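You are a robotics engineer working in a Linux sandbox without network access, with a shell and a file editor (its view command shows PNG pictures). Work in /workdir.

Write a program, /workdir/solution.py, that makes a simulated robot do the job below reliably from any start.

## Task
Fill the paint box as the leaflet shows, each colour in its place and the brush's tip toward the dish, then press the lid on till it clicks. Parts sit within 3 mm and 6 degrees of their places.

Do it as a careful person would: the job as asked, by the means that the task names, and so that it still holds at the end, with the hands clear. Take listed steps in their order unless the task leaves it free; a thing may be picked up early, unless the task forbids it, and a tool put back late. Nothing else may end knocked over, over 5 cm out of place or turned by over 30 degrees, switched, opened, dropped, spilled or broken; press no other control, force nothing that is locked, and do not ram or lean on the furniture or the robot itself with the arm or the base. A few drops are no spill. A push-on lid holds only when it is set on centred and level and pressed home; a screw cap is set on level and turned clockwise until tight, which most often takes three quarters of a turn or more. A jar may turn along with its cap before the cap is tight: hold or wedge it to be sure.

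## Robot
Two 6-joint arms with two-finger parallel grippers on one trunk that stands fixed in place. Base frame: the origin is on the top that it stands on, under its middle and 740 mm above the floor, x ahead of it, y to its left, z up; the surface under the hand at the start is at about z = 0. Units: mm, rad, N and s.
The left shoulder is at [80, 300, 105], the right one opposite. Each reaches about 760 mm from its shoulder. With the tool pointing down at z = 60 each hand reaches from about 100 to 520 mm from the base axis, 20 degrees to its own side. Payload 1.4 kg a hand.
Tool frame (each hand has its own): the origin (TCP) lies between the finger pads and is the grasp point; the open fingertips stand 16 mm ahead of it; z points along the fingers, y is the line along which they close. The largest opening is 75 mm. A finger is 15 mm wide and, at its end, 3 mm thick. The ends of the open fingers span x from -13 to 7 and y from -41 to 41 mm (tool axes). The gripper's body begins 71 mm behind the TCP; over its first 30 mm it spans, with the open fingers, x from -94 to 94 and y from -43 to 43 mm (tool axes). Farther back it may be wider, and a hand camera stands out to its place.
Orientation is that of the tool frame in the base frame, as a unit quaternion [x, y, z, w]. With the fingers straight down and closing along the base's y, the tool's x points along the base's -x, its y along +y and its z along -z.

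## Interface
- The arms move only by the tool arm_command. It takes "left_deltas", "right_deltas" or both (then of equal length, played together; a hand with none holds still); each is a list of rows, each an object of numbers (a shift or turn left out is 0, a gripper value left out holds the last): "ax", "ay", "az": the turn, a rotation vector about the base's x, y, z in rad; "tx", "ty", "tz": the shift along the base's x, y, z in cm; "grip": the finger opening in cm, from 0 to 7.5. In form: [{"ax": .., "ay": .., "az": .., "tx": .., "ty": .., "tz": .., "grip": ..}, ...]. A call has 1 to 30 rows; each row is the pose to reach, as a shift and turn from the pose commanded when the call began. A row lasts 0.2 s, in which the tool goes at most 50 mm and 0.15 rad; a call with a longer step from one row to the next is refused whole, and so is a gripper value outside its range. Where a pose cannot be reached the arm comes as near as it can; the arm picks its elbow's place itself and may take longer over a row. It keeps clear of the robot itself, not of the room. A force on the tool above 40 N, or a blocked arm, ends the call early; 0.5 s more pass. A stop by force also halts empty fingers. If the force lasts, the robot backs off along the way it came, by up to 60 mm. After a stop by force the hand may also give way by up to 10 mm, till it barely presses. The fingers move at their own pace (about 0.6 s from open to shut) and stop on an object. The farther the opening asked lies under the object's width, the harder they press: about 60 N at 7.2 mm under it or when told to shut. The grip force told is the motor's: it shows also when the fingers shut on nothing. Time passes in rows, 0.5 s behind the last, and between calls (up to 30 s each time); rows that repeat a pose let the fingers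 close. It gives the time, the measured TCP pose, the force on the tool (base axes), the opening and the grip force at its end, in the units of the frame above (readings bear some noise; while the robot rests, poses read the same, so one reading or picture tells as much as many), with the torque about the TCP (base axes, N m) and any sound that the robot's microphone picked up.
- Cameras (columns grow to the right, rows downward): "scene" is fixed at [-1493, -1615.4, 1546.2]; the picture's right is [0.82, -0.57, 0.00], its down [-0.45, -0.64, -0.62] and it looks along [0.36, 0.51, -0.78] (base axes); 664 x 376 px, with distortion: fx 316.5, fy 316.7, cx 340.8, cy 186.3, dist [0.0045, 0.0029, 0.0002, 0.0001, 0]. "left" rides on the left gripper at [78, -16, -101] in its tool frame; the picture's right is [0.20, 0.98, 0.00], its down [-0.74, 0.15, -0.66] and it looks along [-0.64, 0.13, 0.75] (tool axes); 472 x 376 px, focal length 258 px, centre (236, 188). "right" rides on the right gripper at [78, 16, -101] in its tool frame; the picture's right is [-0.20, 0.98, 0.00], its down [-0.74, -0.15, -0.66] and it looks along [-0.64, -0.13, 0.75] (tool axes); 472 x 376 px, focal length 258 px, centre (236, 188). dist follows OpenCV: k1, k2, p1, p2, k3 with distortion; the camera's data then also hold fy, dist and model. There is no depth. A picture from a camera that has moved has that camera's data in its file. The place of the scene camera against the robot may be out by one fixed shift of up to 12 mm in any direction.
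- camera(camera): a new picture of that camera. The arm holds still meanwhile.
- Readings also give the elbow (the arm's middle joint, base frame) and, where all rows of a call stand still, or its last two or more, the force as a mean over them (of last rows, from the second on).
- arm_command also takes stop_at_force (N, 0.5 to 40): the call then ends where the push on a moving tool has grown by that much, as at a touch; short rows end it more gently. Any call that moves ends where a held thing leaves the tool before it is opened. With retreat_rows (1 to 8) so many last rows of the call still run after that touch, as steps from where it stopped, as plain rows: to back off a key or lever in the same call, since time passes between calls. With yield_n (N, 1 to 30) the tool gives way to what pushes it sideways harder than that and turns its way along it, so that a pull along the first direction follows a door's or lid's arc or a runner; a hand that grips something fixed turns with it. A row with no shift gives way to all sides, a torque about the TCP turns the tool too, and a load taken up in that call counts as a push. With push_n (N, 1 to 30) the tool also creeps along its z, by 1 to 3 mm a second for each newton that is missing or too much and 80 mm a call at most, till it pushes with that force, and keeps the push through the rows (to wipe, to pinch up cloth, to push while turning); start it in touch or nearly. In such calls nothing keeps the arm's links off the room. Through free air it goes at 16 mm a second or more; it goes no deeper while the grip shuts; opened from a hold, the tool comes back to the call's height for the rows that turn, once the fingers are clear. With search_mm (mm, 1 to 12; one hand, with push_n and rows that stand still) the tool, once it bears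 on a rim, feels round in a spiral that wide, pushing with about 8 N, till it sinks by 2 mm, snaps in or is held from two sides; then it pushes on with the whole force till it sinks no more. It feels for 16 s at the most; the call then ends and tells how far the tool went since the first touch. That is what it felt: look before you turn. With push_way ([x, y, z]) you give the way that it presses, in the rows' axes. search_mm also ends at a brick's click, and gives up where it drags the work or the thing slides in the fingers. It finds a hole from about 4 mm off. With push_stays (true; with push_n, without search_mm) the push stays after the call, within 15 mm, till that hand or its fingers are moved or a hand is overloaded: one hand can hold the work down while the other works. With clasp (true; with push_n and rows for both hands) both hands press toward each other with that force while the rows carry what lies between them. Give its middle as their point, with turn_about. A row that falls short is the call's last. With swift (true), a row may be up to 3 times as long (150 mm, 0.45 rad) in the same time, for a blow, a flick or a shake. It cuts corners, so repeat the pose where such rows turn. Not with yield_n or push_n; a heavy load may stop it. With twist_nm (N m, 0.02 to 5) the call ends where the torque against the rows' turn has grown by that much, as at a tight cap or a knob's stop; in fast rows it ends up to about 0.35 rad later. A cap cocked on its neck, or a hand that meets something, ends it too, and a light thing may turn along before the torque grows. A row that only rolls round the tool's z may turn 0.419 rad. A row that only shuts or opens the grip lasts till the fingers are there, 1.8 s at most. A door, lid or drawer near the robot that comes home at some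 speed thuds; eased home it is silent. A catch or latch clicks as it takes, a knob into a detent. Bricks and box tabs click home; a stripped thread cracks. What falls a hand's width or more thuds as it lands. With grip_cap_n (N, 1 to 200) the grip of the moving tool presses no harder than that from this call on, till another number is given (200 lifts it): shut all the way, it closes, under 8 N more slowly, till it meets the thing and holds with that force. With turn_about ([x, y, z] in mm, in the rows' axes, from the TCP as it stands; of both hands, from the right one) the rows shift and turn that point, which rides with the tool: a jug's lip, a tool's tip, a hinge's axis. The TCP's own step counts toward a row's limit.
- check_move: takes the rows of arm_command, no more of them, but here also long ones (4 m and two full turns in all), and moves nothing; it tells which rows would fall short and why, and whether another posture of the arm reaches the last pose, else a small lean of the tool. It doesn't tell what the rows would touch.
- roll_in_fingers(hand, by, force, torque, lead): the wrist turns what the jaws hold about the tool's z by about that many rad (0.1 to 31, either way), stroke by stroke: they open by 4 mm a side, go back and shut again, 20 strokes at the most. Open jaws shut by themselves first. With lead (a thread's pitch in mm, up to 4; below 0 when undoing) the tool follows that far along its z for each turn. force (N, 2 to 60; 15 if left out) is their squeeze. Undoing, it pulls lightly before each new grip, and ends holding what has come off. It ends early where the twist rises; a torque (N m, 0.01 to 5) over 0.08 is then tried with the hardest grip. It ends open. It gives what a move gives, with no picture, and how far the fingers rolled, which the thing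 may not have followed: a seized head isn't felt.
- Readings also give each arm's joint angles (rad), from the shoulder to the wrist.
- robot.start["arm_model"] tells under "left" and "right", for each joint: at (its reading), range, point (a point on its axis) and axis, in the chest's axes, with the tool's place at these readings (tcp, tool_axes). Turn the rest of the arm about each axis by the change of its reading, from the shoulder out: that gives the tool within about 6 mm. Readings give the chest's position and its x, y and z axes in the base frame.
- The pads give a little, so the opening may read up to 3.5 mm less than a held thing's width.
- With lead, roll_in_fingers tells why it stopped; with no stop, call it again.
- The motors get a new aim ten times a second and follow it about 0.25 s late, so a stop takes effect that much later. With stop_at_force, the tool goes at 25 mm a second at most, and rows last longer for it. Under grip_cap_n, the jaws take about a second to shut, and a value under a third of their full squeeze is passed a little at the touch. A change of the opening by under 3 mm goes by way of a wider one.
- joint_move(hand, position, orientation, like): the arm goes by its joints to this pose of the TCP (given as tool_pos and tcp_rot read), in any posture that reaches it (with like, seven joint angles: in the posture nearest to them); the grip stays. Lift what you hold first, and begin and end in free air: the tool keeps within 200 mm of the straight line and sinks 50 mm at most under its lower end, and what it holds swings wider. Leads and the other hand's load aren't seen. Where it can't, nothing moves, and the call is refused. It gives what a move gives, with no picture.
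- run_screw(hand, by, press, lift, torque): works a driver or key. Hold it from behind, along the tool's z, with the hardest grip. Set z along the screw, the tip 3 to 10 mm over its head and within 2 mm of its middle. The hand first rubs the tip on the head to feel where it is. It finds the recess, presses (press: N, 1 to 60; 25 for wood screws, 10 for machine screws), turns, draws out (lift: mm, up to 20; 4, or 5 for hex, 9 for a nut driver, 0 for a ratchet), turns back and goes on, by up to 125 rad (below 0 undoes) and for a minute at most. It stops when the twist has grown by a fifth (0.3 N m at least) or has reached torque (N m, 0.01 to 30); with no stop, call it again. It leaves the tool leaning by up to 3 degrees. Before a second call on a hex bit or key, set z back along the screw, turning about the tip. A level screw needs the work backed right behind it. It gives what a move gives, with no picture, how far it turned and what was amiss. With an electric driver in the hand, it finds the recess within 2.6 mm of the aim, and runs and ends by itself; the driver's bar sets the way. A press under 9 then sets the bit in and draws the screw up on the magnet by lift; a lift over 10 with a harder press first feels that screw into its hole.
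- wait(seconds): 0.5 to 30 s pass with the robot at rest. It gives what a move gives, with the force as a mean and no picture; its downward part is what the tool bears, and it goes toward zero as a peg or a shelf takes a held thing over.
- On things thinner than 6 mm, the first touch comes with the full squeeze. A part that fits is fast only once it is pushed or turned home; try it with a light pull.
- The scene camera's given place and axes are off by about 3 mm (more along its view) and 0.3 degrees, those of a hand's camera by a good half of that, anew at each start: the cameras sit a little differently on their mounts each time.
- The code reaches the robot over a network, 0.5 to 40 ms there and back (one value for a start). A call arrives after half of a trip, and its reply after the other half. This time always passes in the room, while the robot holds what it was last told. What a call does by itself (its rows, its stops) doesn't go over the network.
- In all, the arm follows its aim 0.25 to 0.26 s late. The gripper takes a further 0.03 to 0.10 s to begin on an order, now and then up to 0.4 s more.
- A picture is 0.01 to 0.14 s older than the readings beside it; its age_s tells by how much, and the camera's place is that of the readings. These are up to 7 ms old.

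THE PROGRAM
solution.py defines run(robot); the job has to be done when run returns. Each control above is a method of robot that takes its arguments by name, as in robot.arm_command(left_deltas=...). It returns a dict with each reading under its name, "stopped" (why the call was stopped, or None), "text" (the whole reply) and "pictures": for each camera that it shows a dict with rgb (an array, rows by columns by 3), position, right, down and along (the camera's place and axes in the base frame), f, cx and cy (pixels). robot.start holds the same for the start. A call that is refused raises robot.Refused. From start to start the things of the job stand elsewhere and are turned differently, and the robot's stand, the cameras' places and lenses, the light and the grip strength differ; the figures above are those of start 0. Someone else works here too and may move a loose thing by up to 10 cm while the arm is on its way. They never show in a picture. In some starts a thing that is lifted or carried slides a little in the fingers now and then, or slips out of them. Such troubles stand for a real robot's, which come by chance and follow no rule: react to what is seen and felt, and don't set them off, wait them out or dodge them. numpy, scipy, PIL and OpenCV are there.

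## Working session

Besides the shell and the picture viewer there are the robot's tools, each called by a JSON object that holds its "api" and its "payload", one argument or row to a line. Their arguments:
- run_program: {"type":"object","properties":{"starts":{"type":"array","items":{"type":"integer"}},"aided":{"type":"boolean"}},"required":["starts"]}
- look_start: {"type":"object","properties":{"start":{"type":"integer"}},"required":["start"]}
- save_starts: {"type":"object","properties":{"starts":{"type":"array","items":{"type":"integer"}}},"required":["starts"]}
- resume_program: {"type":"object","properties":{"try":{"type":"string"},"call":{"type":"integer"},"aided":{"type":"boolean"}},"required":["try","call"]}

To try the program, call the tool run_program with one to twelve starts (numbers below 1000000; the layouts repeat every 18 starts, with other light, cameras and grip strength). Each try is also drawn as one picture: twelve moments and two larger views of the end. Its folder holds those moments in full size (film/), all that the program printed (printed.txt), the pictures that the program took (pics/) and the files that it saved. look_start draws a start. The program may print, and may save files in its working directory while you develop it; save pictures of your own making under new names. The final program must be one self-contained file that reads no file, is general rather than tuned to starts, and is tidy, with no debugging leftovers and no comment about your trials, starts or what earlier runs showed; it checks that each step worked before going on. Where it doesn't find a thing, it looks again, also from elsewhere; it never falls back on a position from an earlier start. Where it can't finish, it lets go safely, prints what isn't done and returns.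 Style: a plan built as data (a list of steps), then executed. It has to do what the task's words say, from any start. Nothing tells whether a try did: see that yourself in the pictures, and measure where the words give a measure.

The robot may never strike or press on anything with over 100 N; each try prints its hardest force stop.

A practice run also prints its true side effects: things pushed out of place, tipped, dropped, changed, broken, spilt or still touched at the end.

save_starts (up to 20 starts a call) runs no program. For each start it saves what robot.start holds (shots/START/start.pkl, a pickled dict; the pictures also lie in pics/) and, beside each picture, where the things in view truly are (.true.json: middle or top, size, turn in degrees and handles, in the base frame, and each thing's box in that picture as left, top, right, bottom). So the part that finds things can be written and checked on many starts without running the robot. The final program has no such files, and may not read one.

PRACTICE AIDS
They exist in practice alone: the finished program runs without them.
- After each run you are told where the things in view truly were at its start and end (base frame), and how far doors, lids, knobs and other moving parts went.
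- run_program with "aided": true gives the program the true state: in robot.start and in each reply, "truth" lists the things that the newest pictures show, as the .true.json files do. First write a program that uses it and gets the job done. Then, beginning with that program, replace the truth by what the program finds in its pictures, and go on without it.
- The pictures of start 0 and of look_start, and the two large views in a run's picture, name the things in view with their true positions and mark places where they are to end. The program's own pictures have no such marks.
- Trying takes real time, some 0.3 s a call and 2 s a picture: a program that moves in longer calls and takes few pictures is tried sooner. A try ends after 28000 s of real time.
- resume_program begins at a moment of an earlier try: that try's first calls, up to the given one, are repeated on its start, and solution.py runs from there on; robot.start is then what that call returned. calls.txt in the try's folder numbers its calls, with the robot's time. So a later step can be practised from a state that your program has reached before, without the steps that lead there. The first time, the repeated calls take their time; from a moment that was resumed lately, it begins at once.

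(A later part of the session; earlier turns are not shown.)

```bash
cd /workdir && cat src/c_belief.py src/d_view.py
```

```text
# ---------------------------------------------------------------- where things are believed to be


class Belief:
    """A Kalman filter over the arms' errors and all poses. Each node keeps its own estimate."""

    def __init__(self):
        self.P, self.nodes = np.zeros((0, 0)), []

    def add(self, node, sigmas):
        self.P = block_diag(self.P, np.diag(np.square(sigmas)))
        self.nodes.append(node)
        return slice(len(self.P) - len(sigmas), len(self.P))

    def loosen(self, node, sigmas, keep=1.0):
        """Adds doubt to a node, of whose old doubt only the share keep stays."""
        self.P[node.at] *= np.reshape(keep, (-1, 1))
        self.P[:, node.at] *= keep
        self.P[node.at, node.at] += np.diag(np.square(sigmas))

    def recast(self, node, rows):
        """The node's error is from now on this mix of the errors so far."""
        self.P[node.at] = rows @ self.P
        self.P[:, node.at] = self.P @ rows.T

    def surprise(self, rows, misses):
        return misses @ np.linalg.solve(rows @ self.P @ rows.T + np.eye(len(misses)), misses)

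    def absorb(self, measure, rounds=2):
        """measure() gives rows and misses, both in units of their noise."""
        moved = np.zeros(len(self.P))
        for _ in range(rounds):
            rows, misses = measure()
            spread = rows @ self.P
            gain = np.linalg.solve(spread @ rows.T + np.eye(len(misses)), spread).T
            step = gain @ (misses + rows @ moved) - moved
            moved += step
            for node in self.nodes:
                node.shift(step[node.at])
        self.P -= gain @ spread
        self.P = (self.P + self.P.T) / 2


class Frame:
    """An estimated pose T in a parent frame, or in the base frame."""

    def __init__(self, belief, parent, T, sigmas):
        self.belief, self.parent, self.T = belief, parent, T
        self.at = belief.add(self, sigmas)

    def shift(self, step):
        self.T = nudged(self.T, step)

    def pose(self):
        return self.parent.pose() @ self.T if self.parent else self.T

    def rows(self):
        """How the pose depends on all the errors."""
        if self.parent:
            rows = adjoint(inverse(self.T)) @ self.parent.rows()
        else:
            rows = np.zeros((6, len(self.belief.P)))
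        rows[:, self.at] = np.eye(6)
        return rows

    def seen_from(self, other):
        """The pose in another frame, and its rows."""
        if other is None:
            return self.pose(), self.rows()
        T = inverse(other.pose()) @ self.pose()
        return T, self.rows() - adjoint(inverse(T)) @ other.rows()

    def attach(self, parent):
        self.T, rows = self.seen_from(parent)
        self.parent = parent
        self.belief.recast(self, rows)

    def loosen(self, sigmas, keep=1.0):
        self.belief.loosen(self, sigmas, keep)

    def assume(self, parent, T, sigmas):
        self.parent, self.T = parent, T
        self.loosen(sigmas, keep=0.0)


JOINTS = [0, 1, 3, 4, 5, 6]


class Chain:
    """An arm's kinematics, as its motors have them."""

    def __init__(self, start, side):
        model = start["arm_model"][side]
        chest = pose(start["chest position"], np.transpose(start["chest axes"]))
        self.zero = np.array(model["at"])[JOINTS]
        self.low, self.high = np.array(model["range"])[JOINTS].T
        self.points = carry(chest, model["point"])[JOINTS]
        self.axes = unit(np.array(model["axis"])[JOINTS] @ chest[:3, :3].T)
        self.tool = chest @ pose(model["tcp"], rot(rotvec(np.transpose(model["tool_axes"]))))

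    def reach(self, q):
        """The tool's pose, and its step (in its own frame) for a step of each joint."""
        T, axes, points = np.eye(4), np.empty((6, 3)), np.empty((6, 3))
        for i, (axis, point) in enumerate(zip(self.axes, self.points)):
            axes[i], points[i] = T[:3, :3] @ axis, carry(T, point)
            R = rot(axis * (q[i] - self.zero[i]))
            T = T @ pose(point - R @ point, R)
        T = T @ self.tool
        return T, np.c_[np.cross(axes, T[:3, 3] - points) @ T[:3, :3], axes @ T[:3, :3]].T

    def solve(self, T, q, margin=0.0):
        """The joints near q that reach T and keep that margin to their limits, or None."""
        scale = np.array([1, 1, 1, 200, 200, 200])
        for _ in range(25):
            now, steps = self.reach(q)
            miss, steps = scale * offset(now, T), scale[:, None] * steps
            if norm(miss) < 0.01:
                return q
            change = np.linalg.solve(steps.T @ steps + 25 * np.eye(6), steps.T @ miss)
            q, before = np.clip(q + change / max(1, abs(change).max() / 0.5), self.low + margin, self.high - margin), q
            if abs(q - before).max() < 1e-4 * min(norm(miss), 10):
                break
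        return None


class Linkage:
    """An arm's true kinematics: each joint is off by an offset, a slope, its play and its sag."""

    MIDDLE = np.array([0, 0, 1.6, 1, 1.57, 0])
    PLAY = 1e-3 * np.array([2.7, 1.0, 1.0, 2, 2, 2])
    USUAL = 1e-3 * np.array([[0] * 6, [0] * 6, [-2.5, -0.2, -0.8, -1.8, -2, -2], [0] * 6])
    DOUBT = 1e-3 * np.array([[15, 20, 25, 30, 30, 55], [15] * 6, [0.8] * 6, [0, 15, 15, 15, 15, 0]])

    def __init__(self, belief, chain):
        self.belief, self.chain, self.errors = belief, chain, self.USUAL.flatten()
        self.at = belief.add(self, self.DOUBT.ravel())
        self.place(chain.zero, np.zeros(6))

    def causes(self, q, play):
        T, steps = self.chain.reach(q)
        lever = -T[2, :3] @ steps[:3] / 300
        return np.hstack([np.eye(6), np.diag(q - self.MIDDLE), np.diag(play), np.diag(lever)])

    def place(self, q, play):
        self.q, self.play, self.mix = q, play, self.causes(q, play)
        self.shift(0)

    def shift(self, step):
        self.errors = self.errors + step
        self.T, self.steps = self.chain.reach(self.q + self.mix @ self.errors)

    def pose(self):
        return self.T

    def rows(self):
        rows = np.zeros((6, len(self.belief.P)))
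        rows[:, self.at] = self.steps @ self.mix
        return rows


class Hand:
    """The estimated frames of one hand: its tool and its camera."""

    MOUNT = pose((77.5, -16.1, -100.8), rot((-0.5996, -0.4881, 1.3036)))
    WANDER = np.array([0.8, 0.8, 0.6, 0.004, 0.004, 0.004])

    def __init__(self, belief, start, side):
        self.side, self.sign = side, 1 if side == "left" else -1
        self.chain = Chain(start, side)
        self.linkage = Linkage(belief, self.chain)
        self.tool = Frame(belief, self.linkage, np.eye(4), self.WANDER)
        mount = np.diag([1, self.sign, 1, 1]) @ self.MOUNT @ np.diag([self.sign, 1, 1, 1])
        self.camera = Frame(belief, self.tool, mount, [1.7, 1.7, 2.5, 0.003, 0.003, 0.003])
        self.gap = start[side + "_finger_gap"]

    def read(self, reply):
        """Takes in a reply's readings. The tool's place is read more finely than the joints."""
        q = np.array(reply[self.side + "_joint angles"])[JOINTS]
        told = pose(reply[self.side + "_tool_pos"], Rotation.from_quat(reply[self.side + "_tcp_rot"]).as_matrix())
        T, steps = self.chain.reach(q)
        weighed = steps.T / np.array([0.08, 0.08, 0.08, 8e-4, 8e-4, 8e-4]) ** 2
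        q = q + np.linalg.solve(weighed @ steps + np.eye(6) / 7e-4 ** 2, weighed @ offset(T, told))
        self.gap = reply[self.side + "_finger_gap"]
        self.place(q, np.clip(self.linkage.play + (q - self.linkage.q) / Linkage.PLAY, -1, 1))

    def place(self, q, play):
        """What the linkage leaves unexplained changes as the joints move."""
        keep = np.exp(-(norm(q - self.linkage.q) + 0.005) / 0.6)
        self.linkage.place(q, play)
        self.tool.T = nudged(np.eye(4), keep * offset(np.eye(4), self.tool.T))
        self.tool.loosen(self.WANDER * np.sqrt(1 - keep ** 2), keep)
# ---------------------------------------------------------------- pictures


def hue(rgb):
    """Colour features in which brightness counts little."""
    logs = np.log(np.asarray(rgb, np.float32) / 180 + 0.08)
    return logs - 0.7 * logs.mean(-1, keepdims=True)


def nearest(rgb, colours):
    """The index of the nearest of these colours."""
    known = hue([np.add(colour, glare) for colour in colours.values() for glare in GLARES])
    return ((known ** 2).sum(1) - 2 * hue(np.maximum(rgb, 0)) @ known.T).argmin(-1) // len(GLARES)


@dataclass
class Fit:
    T: np.ndarray  # the thing in the camera's frame
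    information: np.ndarray  # how firmly the edges fix it
    pull: np.ndarray  # where the edges alone would take it, times the information
    share: float  # of the visible outline, how much lies on an edge of the picture
    extent: float  # how much of the outline is visible


class View:
    """A picture of a hand camera, with the state of the arm that took it."""

    def __init__(self, picture, hand):
        self.hand, self.joints, self.gap = hand, (hand.linkage.q, hand.linkage.play), hand.gap
        self.rgb = picture["rgb"].astype(np.float32)
        self.focal, self.middle = picture["f"], np.array([picture["cx"], picture["cy"]]) - 0.5
        self.channels = dict(grey=self.rgb.mean(2), white=self.rgb.min(2))
        self.gripper = self.gripper_mask()

    def gripper_mask(self):
        finger = ([(7, 0, 15), (7, 1.5, 15), (-7, 0, 15), (-7, 1.5, 15), (7, 0, -15), (7, 7, -15), (-27, 0, -15)],
                  [(7, 0, -15), (7, 7, -15), (-27, 0, -15), (8, 24, -54), (8, 24, -72), (8, 0, -72), (-60, 0, -72),
                   (-45, 0, -38), (-45, 15, -60)])
        slide = [(6, -38, -62), (6, 22, -62), (6, -38, -80), (6, 22, -80), (-50, -38, -62)]
        hulls = [(part + Y * self.gap / 2) * (1, side, 1) for part in finger for side in (1, -1)]
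        hulls += [(slide + Y * self.gap / 2) * (1, self.hand.sign, 1), grid((-8, -60), (-48, 48), (-69, -110))]
        mask = np.zeros(self.rgb.shape[:2], np.uint8)
        for hull in hulls:
            corners = self.pixels(carry(inverse(self.hand.camera.T), hull))
            cv2.fillConvexPoly(mask, cv2.convexHull(corners.round().astype(np.int32)), 1)
        return cv2.dilate(mask, np.ones((5, 5), np.uint8)) > 0

    def pixels(self, points):
        return points[..., :2] / np.maximum(points[..., 2:], 1) * self.focal + self.middle

    def ground(self, pixels, z):
        """Where these pixels lie at that height, in the base frame."""
        camera = self.hand.camera.pose()
        rays = np.insert((pixels - self.middle) / self.focal, 2, 1, -1) @ camera[:3, :3].T
        return camera[:3, 3] + rays * (z - camera[2, 3]) / np.minimum(rays[..., 2:], -1e-3)

    def shows(self, pixels, past_gripper=True):
        column, row = np.moveaxis(pixels.round().astype(int), -1, 0)
        height, width = self.gripper.shape
        inside = (column > 2) & (row > 2) & (column < width - 3) & (row < height - 3)
        return inside & ~(past_gripper & self.gripper[row * inside, column * inside])

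    @staticmethod
    def sample(image, pixels):
        return cv2.remap(image, pixels.astype(np.float32), None, cv2.INTER_CUBIC, borderMode=cv2.BORDER_REPLICATE)

    @cached_property
    def floor(self):
        return self.ground(np.dstack(np.indices(self.gripper.shape)[::-1]), PAN.size[2])

    @cached_property
    def on_table(self):
        return ((self.floor[..., :2] > AREA[0]) & (self.floor[..., :2] < AREA[1])).all(2) & ~self.gripper

    @cached_property
    def tint(self):
        """The picture with the light divided out, by the colour of the bare table nearby."""
        logs = np.log(self.rgb + 8)
        light = logs.mean(2)
        cast = logs - light[..., None]
        warmth = cast[..., 0] - cast[..., 2]
        area = self.on_table if self.on_table.any() else ~self.gripper
        pale = area & (light >= np.percentile(light[area], 40))
        pale &= warmth <= np.percentile(warmth[pale], 60)
        bare = area & (norm(cast - np.median(cast[pale], 0)) < 0.09) & (light > np.median(light[pale]) - 0.6)
        sums = np.dstack([self.rgb, np.ones_like(light)]) * (bare[..., None] + np.float32(1e-6))
        sums = cv2.resize(sums, None, fx=1 / 8, fy=1 / 8, interpolation=cv2.INTER_AREA)
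        sums = cv2.GaussianBlur(sums, (0, 0), 2) + 0.02 * cv2.GaussianBlur(sums, (0, 0), 8) + 1e-4 * sums.mean((0, 1))
        return 180 * self.rgb / (1 + cv2.resize(sums[..., :3] / sums[..., 3:], light.shape[::-1]))

    @cached_property
    def labels(self):
        return nearest(self.tint, COLOURS)

    def colour_map(self, colour):
        """From 0 to 1: how far each pixel has that colour."""
        if colour == "china":
            return np.clip((self.tint[..., 2] - 150) / 70, 0, 1)
        if colour == "steel":
            return np.clip(self.tint[..., 2] / (self.tint[..., 0] + 1) * 10 - 10.7, 0, 1)
        return (self.labels == list(COLOURS).index(colour)).astype(np.float32)

    def blobs(self, paint):
        """The middles of all patches of that paint that are as large as a pan."""
        mask = (self.colour_map(paint) * self.on_table).astype(np.uint8)
        _, _, boxes, middles = cv2.connectedComponentsWithStats(mask)
        found = []
        for (x, y, w, h, count), middle in zip(boxes[1:], middles[1:]):
            if count > 25 and self.shows(grid((x, x + w), (y, y + h))).all():
                a, b, c = self.ground(middle + [(0, 0), (1, 0), (0, 1)], PAN.size[2])
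                if 120 < count * norm(np.cross(b - a, c - a)) < 450 and count > 0.35 * w * h:
                    found.append(middle)
        return found

    def trace(self, outline, T, visible):
        """The visible outline at T: its points, their pixels and the way to their brighter side."""
        F = outline.facing(inverse(T)[:3, 3])
        points, U = outline.points[visible], T @ F
        pixels = self.pixels(carry(U, points))
        across = unit(self.pixels(carry(U, points + outline.along[visible])) - pixels)[:, ::-1] * (1, -1)
        brighter = self.pixels(carry(U, points + outline.bright[visible])) - pixels
        return carry(F, points), pixels, across * np.sign((brighter * across).sum(1, keepdims=True))

    def slopes(self, points, T, ways):
        """How far each point's pixel goes along its way for a step of the pose T."""
        seen = carry(T, points)
        shift = (np.c_[ways, -(ways * seen[:, :2]).sum(1) / seen[:, 2]] * self.focal / seen[:, 2:]) @ T[:3, :3]
        return np.c_[shift, np.cross(points, shift)]

    def nearest_edges(self, channel, pixels, ways, reach):
        """From each pixel along its way: the place of a near rise in brightness, and its weight."""
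        steps = np.arange(-reach - 1, reach + 1.01, 0.5)
        lines = pixels[:, None] + steps[:, None] * ways[:, None]
        aside = ways[:, None, ::-1] * (1, -1)
        values = sum(self.sample(self.channels[channel], lines + k * aside) for k in (-1.2, 0, 1.2)) / 3
        rise, steps = values[:, 2:] - values[:, :-2], steps[1:-1]
        contrast = np.maximum(rise, 0) / (abs(values[:, 1:-1]) + 25)
        peaks = (rise[:, 1:-1] >= rise[:, :-2]) & (rise[:, 1:-1] > rise[:, 2:])
        merit = peaks * (np.sqrt(contrast) * np.exp(-0.8 * (steps / reach) ** 2))[:, 1:-1]
        i, k = np.arange(len(pixels)), merit.argmax(1) + 1
        a, b, c = rise[i, k - 1], rise[i, k], rise[i, k + 1]
        distance = steps[k] + 0.5 * np.clip(0.5 * (a - c) / np.minimum(a - 2 * b + c, -1e-6), -1, 1)
        return pixels + distance[:, None] * ways, np.clip((contrast[i, k] - 0.015) / 0.06, 0, 1) * merit.any(1)

    def align(self, outline, T, visible, reach, turn):
        """T, shifted by up to reach pixels and turned by up to turn so that the outline meets the most edges."""
        down, right = np.gradient(cv2.GaussianBlur(np.log(self.channels[outline.channel] + 25), (0, 0), 0.9))
        scale = ~self.gripper / (np.hypot(right, down) + 0.04)
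        right, down = np.pad(right * scale, reach), np.pad(down * scale, reach)
        shifts = np.arange(-reach, reach + 1)
        middle = pose(outline.points[visible].mean(0))
        chosen = np.flatnonzero(visible)[::visible.sum() // 150 + 1]
        best = 0, T
        for angle in np.linspace(-turn, turn, 2 * int(turn / 0.02) + 1) if turn > 0.02 else [0]:
            U = T @ middle @ flat(0, 0, 0, angle) @ inverse(middle)
            _, pixels, ways = self.trace(outline, U, chosen)
            inside = self.shows(pixels)
            (column, row), ways = pixels[inside].round().astype(int).T + reach, ways[inside]
            at = row[:, None, None] + shifts[:, None], column[:, None, None] + shifts
            merit = np.tensordot(ways[:, 0], right[at], 1) + np.tensordot(ways[:, 1], down[at], 1)
            if merit.max() > best[0]:
                seen = (U @ middle)[:3, 3]
                shift = shifts[list(np.unravel_index(merit.argmax(), merit.shape))[::-1]]
                best = merit.max(), swung(seen, seen + np.r_[shift, 0] * seen[2] / self.focal) @ U
        return best[1]

    def fit(self, outline, T, visible, expected, doubt, reaches):
        """Draws the outline from T onto the picture's edges. It is expected at a pose with that covariance.

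        A seventh unknown is how far bright areas bleed into dark ones.
        """
        prior, bleed = block_diag(np.linalg.inv(doubt), 1 / 0.15 ** 2), 0.0
        for reach in reaches:
            points, pixels, ways = self.trace(outline, T, visible)
            found, strength = self.nearest_edges(outline.channel, pixels, ways, reach)
            for width in (0.8, 0.45, 0.3):
                misses = ((found - self.pixels(carry(T, points))) * ways).sum(1) - bleed
                slopes = np.c_[self.slopes(points, T, ways), np.ones(len(points))]
                weighed = slopes.T * strength / (1 + (misses / (reach * width)) ** 2) ** 2 / 0.5 ** 2
                information, pull = weighed @ slopes, weighed @ misses
                step = np.linalg.solve(information + prior, pull + prior @ np.r_[offset(T, expected), -bleed])
                T, bleed = nudged(T, step[:6]), bleed + step[6]
        met = (abs(misses - slopes @ step) < 0.7) & (strength > 0.15)
        crosswise = abs(outline.along[visible, 1]) > 0.7
        pull -= information @ step
        through_bleed = information[:6, 6] / (information[6, 6] + prior[6, 6])
        return Fit(T, information[:6, :6] - np.outer(through_bleed, information[6, :6]),
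                   pull[:6] - through_bleed * (pull[6] - prior[6, 6] * bleed),
                   min(met.mean(), (met[crosswise].sum() + 4) / (crosswise.sum() + 4)), len(points) / outline.at_once)
```

```bash
cd /workdir && cat src/e_world.py
```

```text
# ---------------------------------------------------------------- finding and following the things


class Thing(Frame):
    def __init__(self, belief, name, kind):
        super().__init__(belief, None, np.eye(4), np.ones(6))
        self.name, self.kind, self.known = name, kind, False

    def hides(self, eye, points):
        """Which points lie in the thing or behind it, as seen from the eye."""
        own = inverse(self.pose() @ SHEET if self.kind is LEAFLET else self.pose())
        x, y, z = self.kind.size
        low, high = ((-215, -5, -30), (215, 305, 0)) if self.kind is LEAFLET else ((-x / 2, -y / 2, 0), (x / 2, y / 2, z))
        eye, points = carry(own, eye), carry(own, points)
        a, b = ((np.add(side, margin) - points) / (eye - points + 1e-9) for side, margin in ((low, -0.7), (high, 0.7)))
        return np.maximum(np.minimum(a, b).max(-1), 0) < np.minimum(np.maximum(a, b).min(-1), 1)

    def distance(self, points):
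        """How far the points lie outside the thing, as seen from above; below 0 inside it."""
        beyond = abs(carry(inverse(self.pose()), points)[..., :2]) - np.array(self.kind.size[:2]) / 2
        return norm(np.maximum(beyond, 0)) + np.minimum(beyond.max(-1), 0)


class World:
    """All things of the job, and how pictures correct what is believed of them."""

    def __init__(self, belief):
        kinds = {"leaflet": LEAFLET, "lid": LID, "box": BOX, "rail": RAIL, "one tray": TRAY, "other tray": TRAY,
                 "brush": BRUSH, **dict.fromkeys(PAINTS, PAN), "dish": DISH, "rest": REST}
        self.belief = belief
        self.things = {name: Thing(belief, name, kind) for name, kind in kinds.items()}

    def others(self, *but):
        return [thing for thing in self.things.values() if thing.known and thing not in but]

    def in_box(self, frame):
        return frame is self.things["box"] or isinstance(frame, Thing) and self.in_box(frame.parent)

    def beneath(self, thing):
        """What the fingers may come close to when they take the thing."""
        return [self.things["rest"]] if thing.kind is BRUSH else []

    def floor(self, thing, place):
        """The height of what the thing would lie on at that place."""
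        under = [other for other in self.others(thing) if other.kind in (TRAY, LID, BOX, RAIL) and other.distance(place) < 0]
        tops = [4.0 if other.kind is TRAY else other.pose()[2, 3] + other.kind.size[2] for other in under]
        return max(tops, default=0.0) if thing.kind not in (TRAY, LEAFLET) else 0.0

    def lay(self, thing, x, y, yaw):
        """Takes the thing to lie loose at about that place. The brush may lie on its rest."""
        z, doubt = (7.0, 4.0) if thing.kind is BRUSH else (self.floor(thing, (x, y, 0)), 0.15)
        thing.assume(None, flat(x, y, z, yaw), (3, 3, doubt, 0.002, 0.002, min(0.02 + 3 / thing.kind.size[0], 0.1)))

    def visible(self, view, thing, T):
        """Which points of the thing's outline would show with it at T in the camera's frame."""
        outline, eye = thing.kind.outline, inverse(T)[:3, 3]
        seen, camera = carry(T @ outline.facing(eye), outline.points), view.hand.camera.pose()
        visible = ((unit(eye - outline.points) * outline.shows).sum(1) > 0.05) | ~outline.shows.any(1)
        visible &= view.shows(view.pixels(seen)) & (seen[:, 2] > 20) & (norm(seen) < 520)
        for other in self.others(thing) if visible.any() else []:
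            visible[visible] = ~other.hides(camera[:3, 3], carry(camera, seen[visible]))
        return visible

    def match(self, view, thing):
        """The fit of the thing near where it is believed to be, or None if too little of it can show."""
        expected, rows = thing.seen_from(view.hand.camera)
        outline, visible = thing.kind.outline, self.visible(view, thing, expected)
        if visible.sum() < 24:
            return None
        doubt = 4 * rows @ self.belief.P @ rows.T + np.diag([0.3, 0.3, 0.3, 0.003, 0.003, 0.003]) ** 2
        points, _, ways = view.trace(outline, expected, visible)
        slopes = view.slopes(points, expected, ways)
        reach = 1.5 * np.sqrt(np.percentile((slopes @ doubt * slopes).sum(1), 90))
        starts = [expected]
        if reach > 2:
            starts.append(view.align(outline, expected, visible, int(min(reach + 1, 24)), min(doubt[5, 5] ** 0.5, 0.12)))
        fits = []
        for T in starts:
            visible = self.visible(view, thing, T)
            if visible.sum() >= 24:
                fits.append(view.fit(outline, T, visible, expected, doubt, (3, 2, 1.5, 1.5)))
        return max(fits, key=lambda fit: fit.share)

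    @staticmethod
    def evidence(view, frame, fit, blur):
        """A fit as rows and misses for the filter."""
        T, rows = frame.seen_from(view.hand.camera)
        sight = unit(inverse(T)[:3, 3])
        floor = block_diag(blur[0] ** 2 * np.eye(3) + blur[1] ** 2 * np.outer(sight, sight),
                           np.diag([3 * blur[2], 3 * blur[2], blur[2] / 2]) ** 2)
        covariance = np.linalg.inv(fit.information + 1e-6 * np.eye(6))
        whiten = np.linalg.inv(np.linalg.cholesky((covariance + covariance.T) / 2 + floor))
        return whiten @ rows, whiten @ (offset(T, fit.T) + covariance @ fit.pull)

    def paint_of(self, view, T):
        """The paint of a pan at T in the camera's frame."""
        pixels = view.pixels(carry(T, patch(4, 5, PAN.size[2], 3)))
        return list(PAINTS)[nearest(np.median(view.sample(view.tint, pixels[None])[0], 0), PAINTS)]

    def convinces(self, view, thing, fit):
        return (fit.share > 0.6 and self.belief.surprise(*self.evidence(view, thing, fit, thing.kind.blur)) < 60
                and (thing.kind is not PAN or self.paint_of(view, fit.T) == thing.name))

    def follow(self, view, thing):
        """Corrects the belief by the thing's outline. True if it is seen, False if missed, None if out of view."""
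        fit = thing.kind.outline and self.match(view, thing)
        if fit is None:
            return None
        if not self.convinces(view, thing, fit):
            return False
        self.belief.absorb(lambda: self.evidence(view, thing, fit, thing.kind.blur))
        return True

    def sight_fingers(self, view):
        """Corrects the camera's place on the hand by the outline of the fingers."""
        hand, outline = view.hand, fingers(view.gap)
        expected = inverse(hand.camera.T)
        doubt = np.diag([3, 3, 3, 0.003, 0.003, 0.003]) ** 2
        fit = view.fit(outline, expected, slice(None), expected, doubt, (12, 8, 5, 3, 2, 1.5))
        if fit.share > 0.6:
            self.belief.absorb(lambda: self.evidence(view, hand.tool, fit, (0.2, 0.5, 0.01)))
        return fit

    def calibrate(self, views):
        """A first estimate of the arms' errors: a pan seen in several pictures lies at one place."""
        sightings = {paint: [] for paint in PAINTS if paint != "grey"}
        for view in views:
            view.hand.place(*view.joints)
            for paint, seen in sightings.items():
                seen += [(view, pixel, view.ground(pixel, PAN.size[2])) for pixel in view.blobs(paint)]
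        agreed = []
        for paint, seen in sightings.items():
            group = max(([b for b in seen if norm(b[2] - a[2]) < 50] for a in seen), key=len, default=[])
            if len(group) > 1:
                self.things[paint].assume(None, flat(*group[0][2][:2]), (100, 100, 1.5, 0, 0, 0))
                agreed += [(self.things[paint], view, pixel) for view, pixel, _ in group]
        widths = iter((60, 30, 15, 8, 5, 4, 4))

        def measure():
            width, all_rows, all_misses = next(widths), [], []
            for pan, view, pixel in agreed:
                view.hand.linkage.place(*view.joints)
                T, rows = pan.seen_from(view.hand.camera)
                top = np.array([Z * PAN.size[2]] * 2)
                miss = pixel - view.pixels(carry(T, top[0]))
                weight = 0.4 / (1 + (norm(miss) / width) ** 2)
                all_rows.append(weight * view.slopes(top, T, np.eye(2)) @ rows)
                all_misses.append(weight * miss)
            return np.vstack(all_rows), np.concatenate(all_misses)

        if agreed:
            self.belief.absorb(measure, rounds=7)
            self.belief.P *= 2

    def pan_places(self, pan, views):
        """Places (x, y, yaw) at which a patch of the pan's paint has a pan's outline."""
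        places, doubt = [], np.diag([3, 3, 3, 0.01, 0.01, 0.3]) ** 2
        for view in views:
            view.hand.place(*view.joints)
            for pixel in view.blobs(pan.name):
                z = self.floor(pan, view.ground(pixel, PAN.size[2]))
                x, y, _ = view.ground(pixel, z + PAN.size[2])
                camera, fits = view.hand.camera.pose(), []
                for yaw in np.arange(6) * np.pi / 6:
                    T = inverse(camera) @ flat(x, y, z, yaw)
                    visible = self.visible(view, pan, T)
                    if visible.sum() >= 24:
                        fits.append(view.fit(PAN.outline, T, visible, T, doubt, (2.5, 2, 1.5)))
                best = max(fits, key=lambda fit: fit.share, default=None)
                if best and best.share > 0.7:
                    places.append((best.share, *(camera @ best.T)[:2, 3], yaw_of(camera @ best.T)))
        distinct = []
        for _, *place in sorted(places, reverse=True):
            if all(norm(np.subtract(place, other)[:2]) > 8 or abs(wrap(place[2] - other[2], np.pi)) > 0.4 for other in distinct):
                distinct.append(place)
        return distinct

    def mark_places(self, thing, views, cell=3.0):
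        """Places (x, y, yaw) at which the pictures, laid flat, have the colours of the thing's marks."""
        colour, having, lacking = thing.kind.marks
        points = np.r_[having, lacking]
        weights = np.r_[np.ones(len(having)) / len(having), -np.ones(len(lacking)) / len(lacking)]
        cells = np.dstack(np.meshgrid(*(np.arange(*ends, cell) for ends in AREA.T), 0, indexing="ij"))
        maps = {}
        for z in set(points[:, 2]):
            total, count = 0, 1e-3
            for view in views:
                view.hand.place(*view.joints)
                seen = carry(inverse(view.hand.camera.pose()), cells + Z * z)
                pixels = view.pixels(seen)
                weight = view.shows(pixels) * (300 / np.maximum(norm(seen), 300)) ** 6
                total, count = total + weight * (2 * view.sample(view.colour_map(colour), pixels) - 1), count + weight
            maps[z] = (total / count).astype(np.float32)
        half = int(norm(points[:, :2]).max() / cell) + 1
        yaws = np.arange(0, np.pi if thing.kind is BOX else thing.kind.period, 2 / half)
        merits = np.zeros((len(yaws), *cells.shape[:2]), np.float32)
        for (i, yaw), z in itertools.product(enumerate(yaws), maps):
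            stencil, level = np.zeros((2 * half + 1,) * 2, np.float32), points[:, 2] == z
            at = (carry(flat(0, 0, 0, yaw), points[level])[:, :2] / cell).round().astype(int) + half
            np.add.at(stencil, tuple(at.T), weights[level])
            merits[i] += cv2.filter2D(maps[z], -1, stencil, borderType=cv2.BORDER_CONSTANT)
        best, places = merits.max(0), []
        for other in self.others(thing):
            best[other.distance(cells) < 0] *= 0 if other.kind in (thing.kind, LEAFLET) else 0.7
        while best.max() > 0.35 and len(places) < (8 if thing.kind is DISH else 4):
            i, j = np.unravel_index(best.argmax(), best.shape)
            turns = (0, np.pi) if thing.kind is BOX else (0,)
            places += [(*cells[i, j, :2], yaws[merits[:, i, j].argmax()] + turn) for turn in turns]
            best[norm(cells - cells[i, j]) < 25] = 0
        return places

    def merit(self, thing, place, views):
        """How well these pictures bear out that the thing lies at that place."""
        self.lay(thing, *place)
        fits = []
        for view in views:
            view.hand.place(*view.joints)
            fit = self.match(view, thing)
            if fit and self.convinces(view, thing, fit):
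                fits.append(fit)
        if not any(fit.share > 0.72 and fit.extent > 0.5 for fit in fits):
            return 0
        on_something = thing.T[2, 3] > 7.5
        return sum((fit.share - 0.6) * fit.extent for fit in fits) / (4 if on_something else 1)

    def discover(self, thing, views):
        """Searches these pictures all over for the thing. If it is not in them, the belief stays."""
        before = thing.parent, thing.T, self.belief.P.copy()
        places = self.pan_places(thing, views) if thing.kind is PAN else self.mark_places(thing, views)
        merits = [self.merit(thing, place, views) if thing.kind.outline else 1 for place in places]
        self.last = np.round(merits, 2)
        if max(merits, default=0) <= 0:
            thing.parent, thing.T, self.belief.P = before
            return False
        self.lay(thing, *places[np.argmax(merits)])
        thing.known = True
        for view in views:
            view.hand.place(*view.joints)
            self.follow(view, thing)
        return True
```

```bash
cd /workdir && cat src/f_arm.py src/g_planner.py
```

```text
# ---------------------------------------------------------------- moving an arm

TIP = pose(Z * 14.5)  # the end of the fingers in the tool frame


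class Setback(Exception):
    """A step did not work out."""


class Arm(Hand):
    """Moves are planned in joint readings. Friction keeps each joint behind its command, so the command leads."""

    def __init__(self, robot, belief, side):
        super().__init__(belief, robot.start, side)
        self.robot, self.command, self.load, self.reply = robot, self.chain.zero, None, robot.start
        self.friction = 1e-3 * np.array([[8, 19, 17, 13, 11, 12], [5, 14, 16, 12, 12, 12]])  # backward, forward
        self.stuck = np.zeros(6)

    @property
    def q(self):
        return self.linkage.q

    def joints_for(self, T, near=None, margin=0.03):
        """The readings at which the tool truly is at T, or None."""
        if near is None:
            wrist = carry(T, (-45, 0, -165)) - self.chain.points[0]
            bearing = np.arctan2(wrist[1], wrist[0])
            roll = wrap(yaw_of(T[:3, :3] @ DOWN) - bearing)
            if abs(roll) > 2.4 or norm(wrist) > 620:
                return None
            near = np.array([-self.sign * bearing, 0.2, 1.7, 1.2, 1.57, self.sign * roll])
        true = q = self.chain.solve(T @ inverse(self.tool.T), near, -0.2)
        if true is None:
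            return None
        for _ in range(2):
            q = true - self.linkage.causes(q, np.sign(q - self.q)) @ self.linkage.errors
        return q if (q > self.chain.low + margin).all() and (q < self.chain.high - margin).all() else None

    def rows(self, commands):
        origin, rows = self.chain.reach(self.command)[0], []
        for q in commands:
            T = self.chain.reach(q)[0]
            values = np.r_[(T - origin)[:3, 3] / 10, rotvec(T[:3, :3] @ origin[:3, :3].T)]
            rows.append(dict(zip(("tx", "ty", "tz", "ax", "ay", "az"), values.tolist())))
        return rows

    def allows(self, postures):
        """Whether the robot would take these postures without meeting itself."""
        return "fall short" not in self.robot.check_move(**{self.side + "_deltas": self.rows(postures)})["text"]

    def play(self, commands, opening=None):
        """Sends joint commands as rows. False if the robot cut the call short."""
        commands = np.clip(commands, self.chain.low + 0.002, self.chain.high - 0.002)
        for i in range(0, len(commands), 30):
            rows = self.rows(commands[i:i + 30])
            if opening is not None and i == 0:
                rows[0]["grip"] = float(np.clip(opening, 0, 75)) / 10
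            self.reply = self.robot.arm_command(**{self.side + "_deltas": rows})
            self.read(self.reply)
            if self.reply["stopped"] or any(words in self.reply["text"] for words in ("out of reach", "now the measured")):
                self.command = self.q
                return False
            self.command = commands[i:i + 30][-1]
        return True

    def grip(self, opening):
        self.play([self.command] * 3, opening)

    def lead(self, q, way):
        """How far the command has to lie ahead of joints that go that way (each from -1 to 1)."""
        lead = np.where(way > 0, self.friction[1], self.friction[0])
        lead[1] += 0.016 * (norm(self.chain.reach(q)[0][:2, 3] - self.chain.points[0, :2]) - 260) / 300
        return lead * way

    def move(self, postures, opening=None, pace=40.0, rest=2):
        """Goes through these postures, pace mm a row at most."""
        commands, q = [self.command], self.q
        for goal in postures:
            way = np.clip((goal - q) / 0.003, -1, 1)
            path = [self.chain.reach(between)[0] for between in np.linspace(q, goal, 5)]
            steps = np.array([offset(a, b) for a, b in zip(path, path[1:])])
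            count = int(4 * max(norm(steps[:, :3]).max() / min(pace, 30), norm(steps[:, 3:]).max() / 0.12)) + 1
            commands += [between + self.lead(between, way) for between in np.linspace(q, goal, count + 1)]
            q = goal
        if not self.play(commands[1:] + commands[-1:] * rest, opening):
            raise Setback(f"the {self.side} arm was stopped on its way")

    def nudge(self, change):
        """Moves joints by a little, and learns their friction from where they end."""
        before, way = self.q, np.sign(change)
        goal = before + change + (way - self.linkage.play) * Linkage.PLAY * abs(way) * (1, 0, 0, 1, 1, 1)
        self.stuck *= np.sign(self.stuck) == way
        lead = self.lead(goal, way)
        command = np.where(way, goal + lead + self.stuck, self.idle())
        if not self.play([(self.command + command) / 2] + [command] * 3):
            raise Setback(f"the {self.side} arm was stopped on its way")
        moved = (self.q - before) * way > np.minimum(0.0015, abs(goal - before) / 2)
        self.stuck = np.where(moved, 0, np.clip(self.stuck + 0.002 * way, -0.012, 0.012))
        learnt = self.friction + 0.4 * moved * np.clip((command - self.q - lead) * way, -0.004, 0.004) * [way < 0, way > 0]
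        self.friction = np.clip(learnt, 0.003, 0.03)

    def glide(self, T, opening=None, pace=15.0, rest=2):
        """Takes the tool straight to T."""
        start, postures = self.tool.pose(), [self.q]
        step = offset(start, T)
        for share in np.linspace(0, 1, int(norm(step[:3]) / 30) + 2)[1:]:
            postures.append(self.joints_for(nudged(start, step * share), postures[-1], 0))
            if postures[-1] is None:
                raise Setback(f"the {self.side} arm does not reach there")
        self.move(postures[1:], opening, pace, rest)

    def miss(self, point, goal):
        """From a frame on the tool to its goal: the shift and turn, and how each joint acts on them, in base axes."""
        now = self.tool.pose() @ point
        axes = block_diag(now[:3, :3], now[:3, :3])
        return axes @ offset(now, goal), axes @ adjoint(inverse(self.tool.T @ point)) @ self.linkage.steps

    def aim(self, point, goal):
        """The change of the shoulder and the wrist that takes a frame on the tool to its goal, and its effects."""
        miss, steps = self.miss(point, goal)
        change = np.zeros(6)
        change[[1, 3, 4, 5]] = np.linalg.solve(steps[np.ix_([0, 1, 2, 5], [1, 3, 4, 5])], miss[[0, 1, 2, 5]])
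        return change, steps

    def trim(self, point, goal, above=0.0, across=0.5, height=1.0, turn=0.01):
        """Brings a frame on the tool to where the shoulder alone would lower it by above onto its goal.

        The wrist does the fine work, since the big joints move in jerks.
        """
        for _ in range(12):
            change, steps = self.aim(point, goal)
            change[1] += above / steps[2, 1]
            matters = (norm(steps[:2].T) * abs(change) > across) | (abs(steps[5] * change) > turn)
            matters[1] = abs(steps[2, 1] * change[1]) > height
            if not matters.any():
                break
            self.nudge(np.clip(change, -0.05, 0.05) * matters)

    def lower(self, depth):
        """Goes down by the shoulder alone, which keeps the aim. If blocked, it presses with about 1 N a mm."""
        steps = self.miss(TIP, np.eye(4))[1]
        change = np.eye(6)[1] * depth / -steps[2, 1]
        start = np.where(change, self.q + self.lead(self.q, np.sign(change)), self.idle())
        self.play([*np.linspace(start, start + change, 5), start + change])

    def idle(self):
        """A command under which no joint moves."""
        return self.q + np.clip(self.command - self.q, -self.friction[0] / 2, self.friction[1] / 2)
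# ---------------------------------------------------------------- choosing grasps and ways

HOVER = 45.0  # how high over a grasp the hand arrives
POST = 62.0  # the radius of the trunk's foot

# Where the fingertips go on each kind: along its length, and how high.
HOLDS = {RAIL: ((0,), 3.7), PAN: ((0,), 5.0), DISH: ((0,), 5.0), BRUSH: ((-14,), 2.0), LID: ((0, 35, -35), 7.0)}


@dataclass
class Grasp:
    T: np.ndarray  # the tool in the thing's frame
    width: float
    cost: float
    exact: bool  # good enough to set the thing into its place


@dataclass
class Carriage:
    arm: Arm
    grasp: Grasp
    opening: float
    target: np.ndarray
    cost: float


def raised(T, height):
    return pose(Z * height) @ T


def grasps(kind):
    places, height = HOLDS[kind]
    quarters = range(4) if kind in (PAN, DISH) else (0, 2)
    for x, quarter, degrees in itertools.product(places, quarters, (0, 7, -7, 15, -15, 25, -25, 35, 45)):
        lean = np.radians(degrees)
        T = flat(x, 0, height + 3 * abs(lean), quarter * np.pi / 2) @ pose(axes=rot(-Y * lean) @ DOWN) @ inverse(TIP)
        exact = abs(degrees) <= (25 if kind is LID else 15) and not (kind is PAN and quarter % 2)
        yield Grasp(T, kind.size[1 - quarter % 2], abs(degrees) / 10 + abs(x - places[0]) / 15, exact)


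def hand_points(gap):
    """Points on the fingers, and on the rest of the hand, in the tool frame."""
    finger = np.r_[grid((-7, 0, 7), (0, 3), [14.5]), grid((-14, -3, 7), (0, 4.5), [4]), grid((-21, -7, 7), (0, 6), [-6]),
                   grid((-27, -10, 7), (0, 7), [-15])] + Y * gap / 2
    body = np.r_[grid((-60, 8), (-gap / 2 - 24, gap / 2 + 24), (-54, -75)), grid((-94, -45), (-45, 0, 45), (-71, -130, -200)),
                 grid((60, 100), (-40, 0, 40), (-82, -125))]
    return np.r_[finger, finger * (1, -1, 1)], body


class Planner:
    def __init__(self, world, arms):
        self.world, self.arms = world, arms

    def room(self, points, *ignored):
        """The least distance of these points from the trunk and from the things."""
        gaps = [norm(points[:, :2]) - POST + np.clip(points[:, 2] - 70, 0, 25)]
        for thing in self.world.others(*ignored):
            if thing.kind is LEAFLET:
                x, y, z = carry(inverse(thing.pose() @ SHEET), points).T
                gaps.append(np.max([abs(x) - 210, y - 305, z], 0) - 5)
            else:
                beside = abs(thing.distance(points) + 3) - 3 if thing.kind is TRAY else thing.distance(points)
                gaps.append(np.maximum(beside, points[:, 2] - thing.pose()[2, 3] - thing.kind.size[2]))
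        return np.min(gaps)

    def clearance(self, T, gap, *ignored):
        """How much room the hand has with the tool at T. Its body is to keep 10 mm more."""
        fingertips, body = (carry(T, points) for points in hand_points(gap))
        return min(self.room(fingertips, *ignored), self.room(body, *ignored) - 10, body[:, 2].min() - 15)

    @staticmethod
    def strain(arm, T):
        """How near the arm is to its limits at T and on the way down to it."""
        low = arm.joints_for(T, margin=0.1)
        high = None if low is None else arm.joints_for(raised(T, 25), low, 0.02)
        if high is None:
            return np.inf
        spare = np.minimum(low - arm.chain.low, arm.chain.high - low).min()
        radius = norm(carry(T, (-45, 0, -100))[:2] - arm.chain.points[0, :2])
        return 12 * max(0.25 - spare, 0) + 3 * max(0.8 - low[2], 0) + max(200 - radius, 0) / 25

    @staticmethod
    def hover(arm, T, height=HOVER):
        """The joints over the tool pose T. Far out, the hand has to lean for that."""
        tip = (T @ TIP)[:3, 3]
        axis = unit(np.cross(tip - arm.chain.points[0], Z))
        for lean in np.arange(0, 0.8, 0.05):
            q = arm.joints_for(pose(tip + Z * height, rot(axis * lean) @ T[:3, :3]) @ inverse(TIP))
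            if q is not None:
                return q
        raise Setback(f"the {arm.side} arm does not reach there")

    def pickups(self, thing, at, arms, exact):
        """The ways to take hold of the thing if it lay at that pose."""
        for arm, grasp in itertools.product(arms, grasps(thing.kind)):
            strain = self.strain(arm, at @ grasp.T) if grasp.exact or not exact else np.inf
            if strain < np.inf:
                costs = {}
                for spare in (16, 11, 7):
                    room = self.clearance(at @ grasp.T, grasp.width + spare, thing, *self.world.beneath(thing))
                    costs[grasp.width + spare] = (16 - spare) / 10 + max(3 - room, 0) / 2 + 3 * max(-room, 0)
                opening = min(costs, key=costs.get)
                yield Carriage(arm, grasp, opening, at, grasp.cost + strain + costs[opening])

    def carriages(self, thing, pickups, targets):
        """Those of the pickups that can also bring the thing to one of the targets."""
        kit = [other for other in self.world.others() if other is thing or self.world.in_box(other)]
        for pickup, target in itertools.product(pickups, targets):
            arm, grasp = pickup.arm, pickup.grasp
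            strain = self.strain(arm, target @ grasp.T)
            if strain < np.inf:
                room = self.clearance(target @ grasp.T, grasp.width + 6, *kit)
                yield Carriage(arm, grasp, pickup.opening, target, pickup.cost + 1.5 * strain + max(2 - room, 0))

    def first_allowed(self, thing, carriages, limit):
        """The cheapest of the carriages in which the arm keeps clear of the robot."""
        for carriage in sorted(carriages, key=lambda carriage: carriage.cost)[:25]:
            arm, ends = carriage.arm, (thing.pose(), carriage.target)
            if carriage.cost < limit and all(arm.allows([arm.joints_for(end @ carriage.grasp.T)]) for end in ends):
                return carriage
        return None

    def direct(self, thing, targets, limit):
        pickups = self.pickups(thing, thing.pose(), self.arms, exact=True)
        return self.first_allowed(thing, self.carriages(thing, pickups, targets), limit)

    def free_spots(self, thing, bases):
        """Poses on the bare table, the nearest to easy reach from these arm bases first."""
        spots = grid(np.arange(100, 480, 10), np.arange(-300, 560, 10), [0], np.arange(12) * np.pi / 6)
        x, y = np.array(thing.kind.size[:2]) / 2
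        turned = np.array([carry(flat(0, 0, 0, yaw), patch(x, y, 0, 15)) for yaw in spots[:12, 3]])
        points = spots[:, None, :3] + np.tile(turned, (len(spots) // 12, 1, 1))
        room = np.min([other.distance(points).min(1) for other in self.world.others(thing)], 0)
        room = np.minimum(room, norm(spots[:, :2]) - 130)
        cost = np.maximum(30 - room, 0) * 4 + np.where(room < 12, np.inf, 0)
        cost += np.max([abs(norm(spots[:, :2] - base[:2]) - 280) for base in bases], 0)
        for _ in range(5):
            if cost.min() < np.inf:
                here = norm(spots[:, :2] - spots[cost.argmin(), :2])
                yield [flat(*spot) for spot in spots[(here == 0) & (cost < np.inf)]]
                cost[here < 50] = np.inf

    def relay(self, thing, targets):
        """A carriage to a free spot from which the thing can be brought to one of the targets."""
        ends = [Carriage(arm, grasp, 0, None, grasp.cost) for arm in self.arms for grasp in grasps(thing.kind) if grasp.exact]
        ends = sorted(self.carriages(thing, ends, targets), key=lambda end: end.cost)
        pickups = list(self.pickups(thing, thing.pose(), self.arms, exact=False))
        first = self.first_allowed(thing, pickups, 25)
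        if not ends or not first:
            return None
        ends = [end for end in ends if end.arm is ends[0].arm][:4]
        for spots in self.free_spots(thing, [first.arm.chain.points[0], ends[0].arm.chain.points[0]]):
            carriages = list(self.carriages(thing, [first], spots))
            for carriage in carriages:
                carriage.cost += min(end.cost + self.strain(end.arm, carriage.target @ end.grasp.T) for end in ends)
            carriage = self.first_allowed(thing, carriages, first.cost + ends[0].cost + 3)
            if carriage:
                return carriage
        return None

    def way(self, arm, goal):
        """Postures that lead to the goal with the most room for the hand and its load."""
        def drawn_in(q):
            return np.r_[np.clip(q[0], -2, 1.0), -0.1, 1.8, 1.35, 1.57, q[5]]

        def room(postures):
            least = np.inf
            for a, b in zip([arm.q] + postures, postures):
                for q in np.linspace(a, b, int(abs(b - a).max() / 0.12) + 3)[1:]:
                    T = arm.chain.reach(q + arm.linkage.mix @ arm.linkage.errors)[0]
                    least = min(least, self.clearance(T, arm.gap, arm.load), (T @ TIP)[2, 3] - 28)
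                    if arm.load:
                        x, y, _ = arm.load.kind.size
                        underside = carry(T @ arm.load.T, ring(x / 2, y / 2, 0, 25))
                        least = min(least, self.room(underside, arm.load), underside[:, 2].min() - 15)
            return least

        ways = [[goal], [drawn_in((arm.q + goal) / 2), goal], [drawn_in(arm.q), drawn_in(goal), goal],
                [drawn_in(arm.q), drawn_in(np.r_[0, arm.q[1:]]), drawn_in(np.r_[0, goal[1:]]), drawn_in(goal), goal]]
        rooms = []
        for way in ways:
            rooms.append(room(way))
            if rooms[-1] > 10:
                break
        return ways[np.argmax(rooms - 0.5 * np.arange(len(rooms)))]
```

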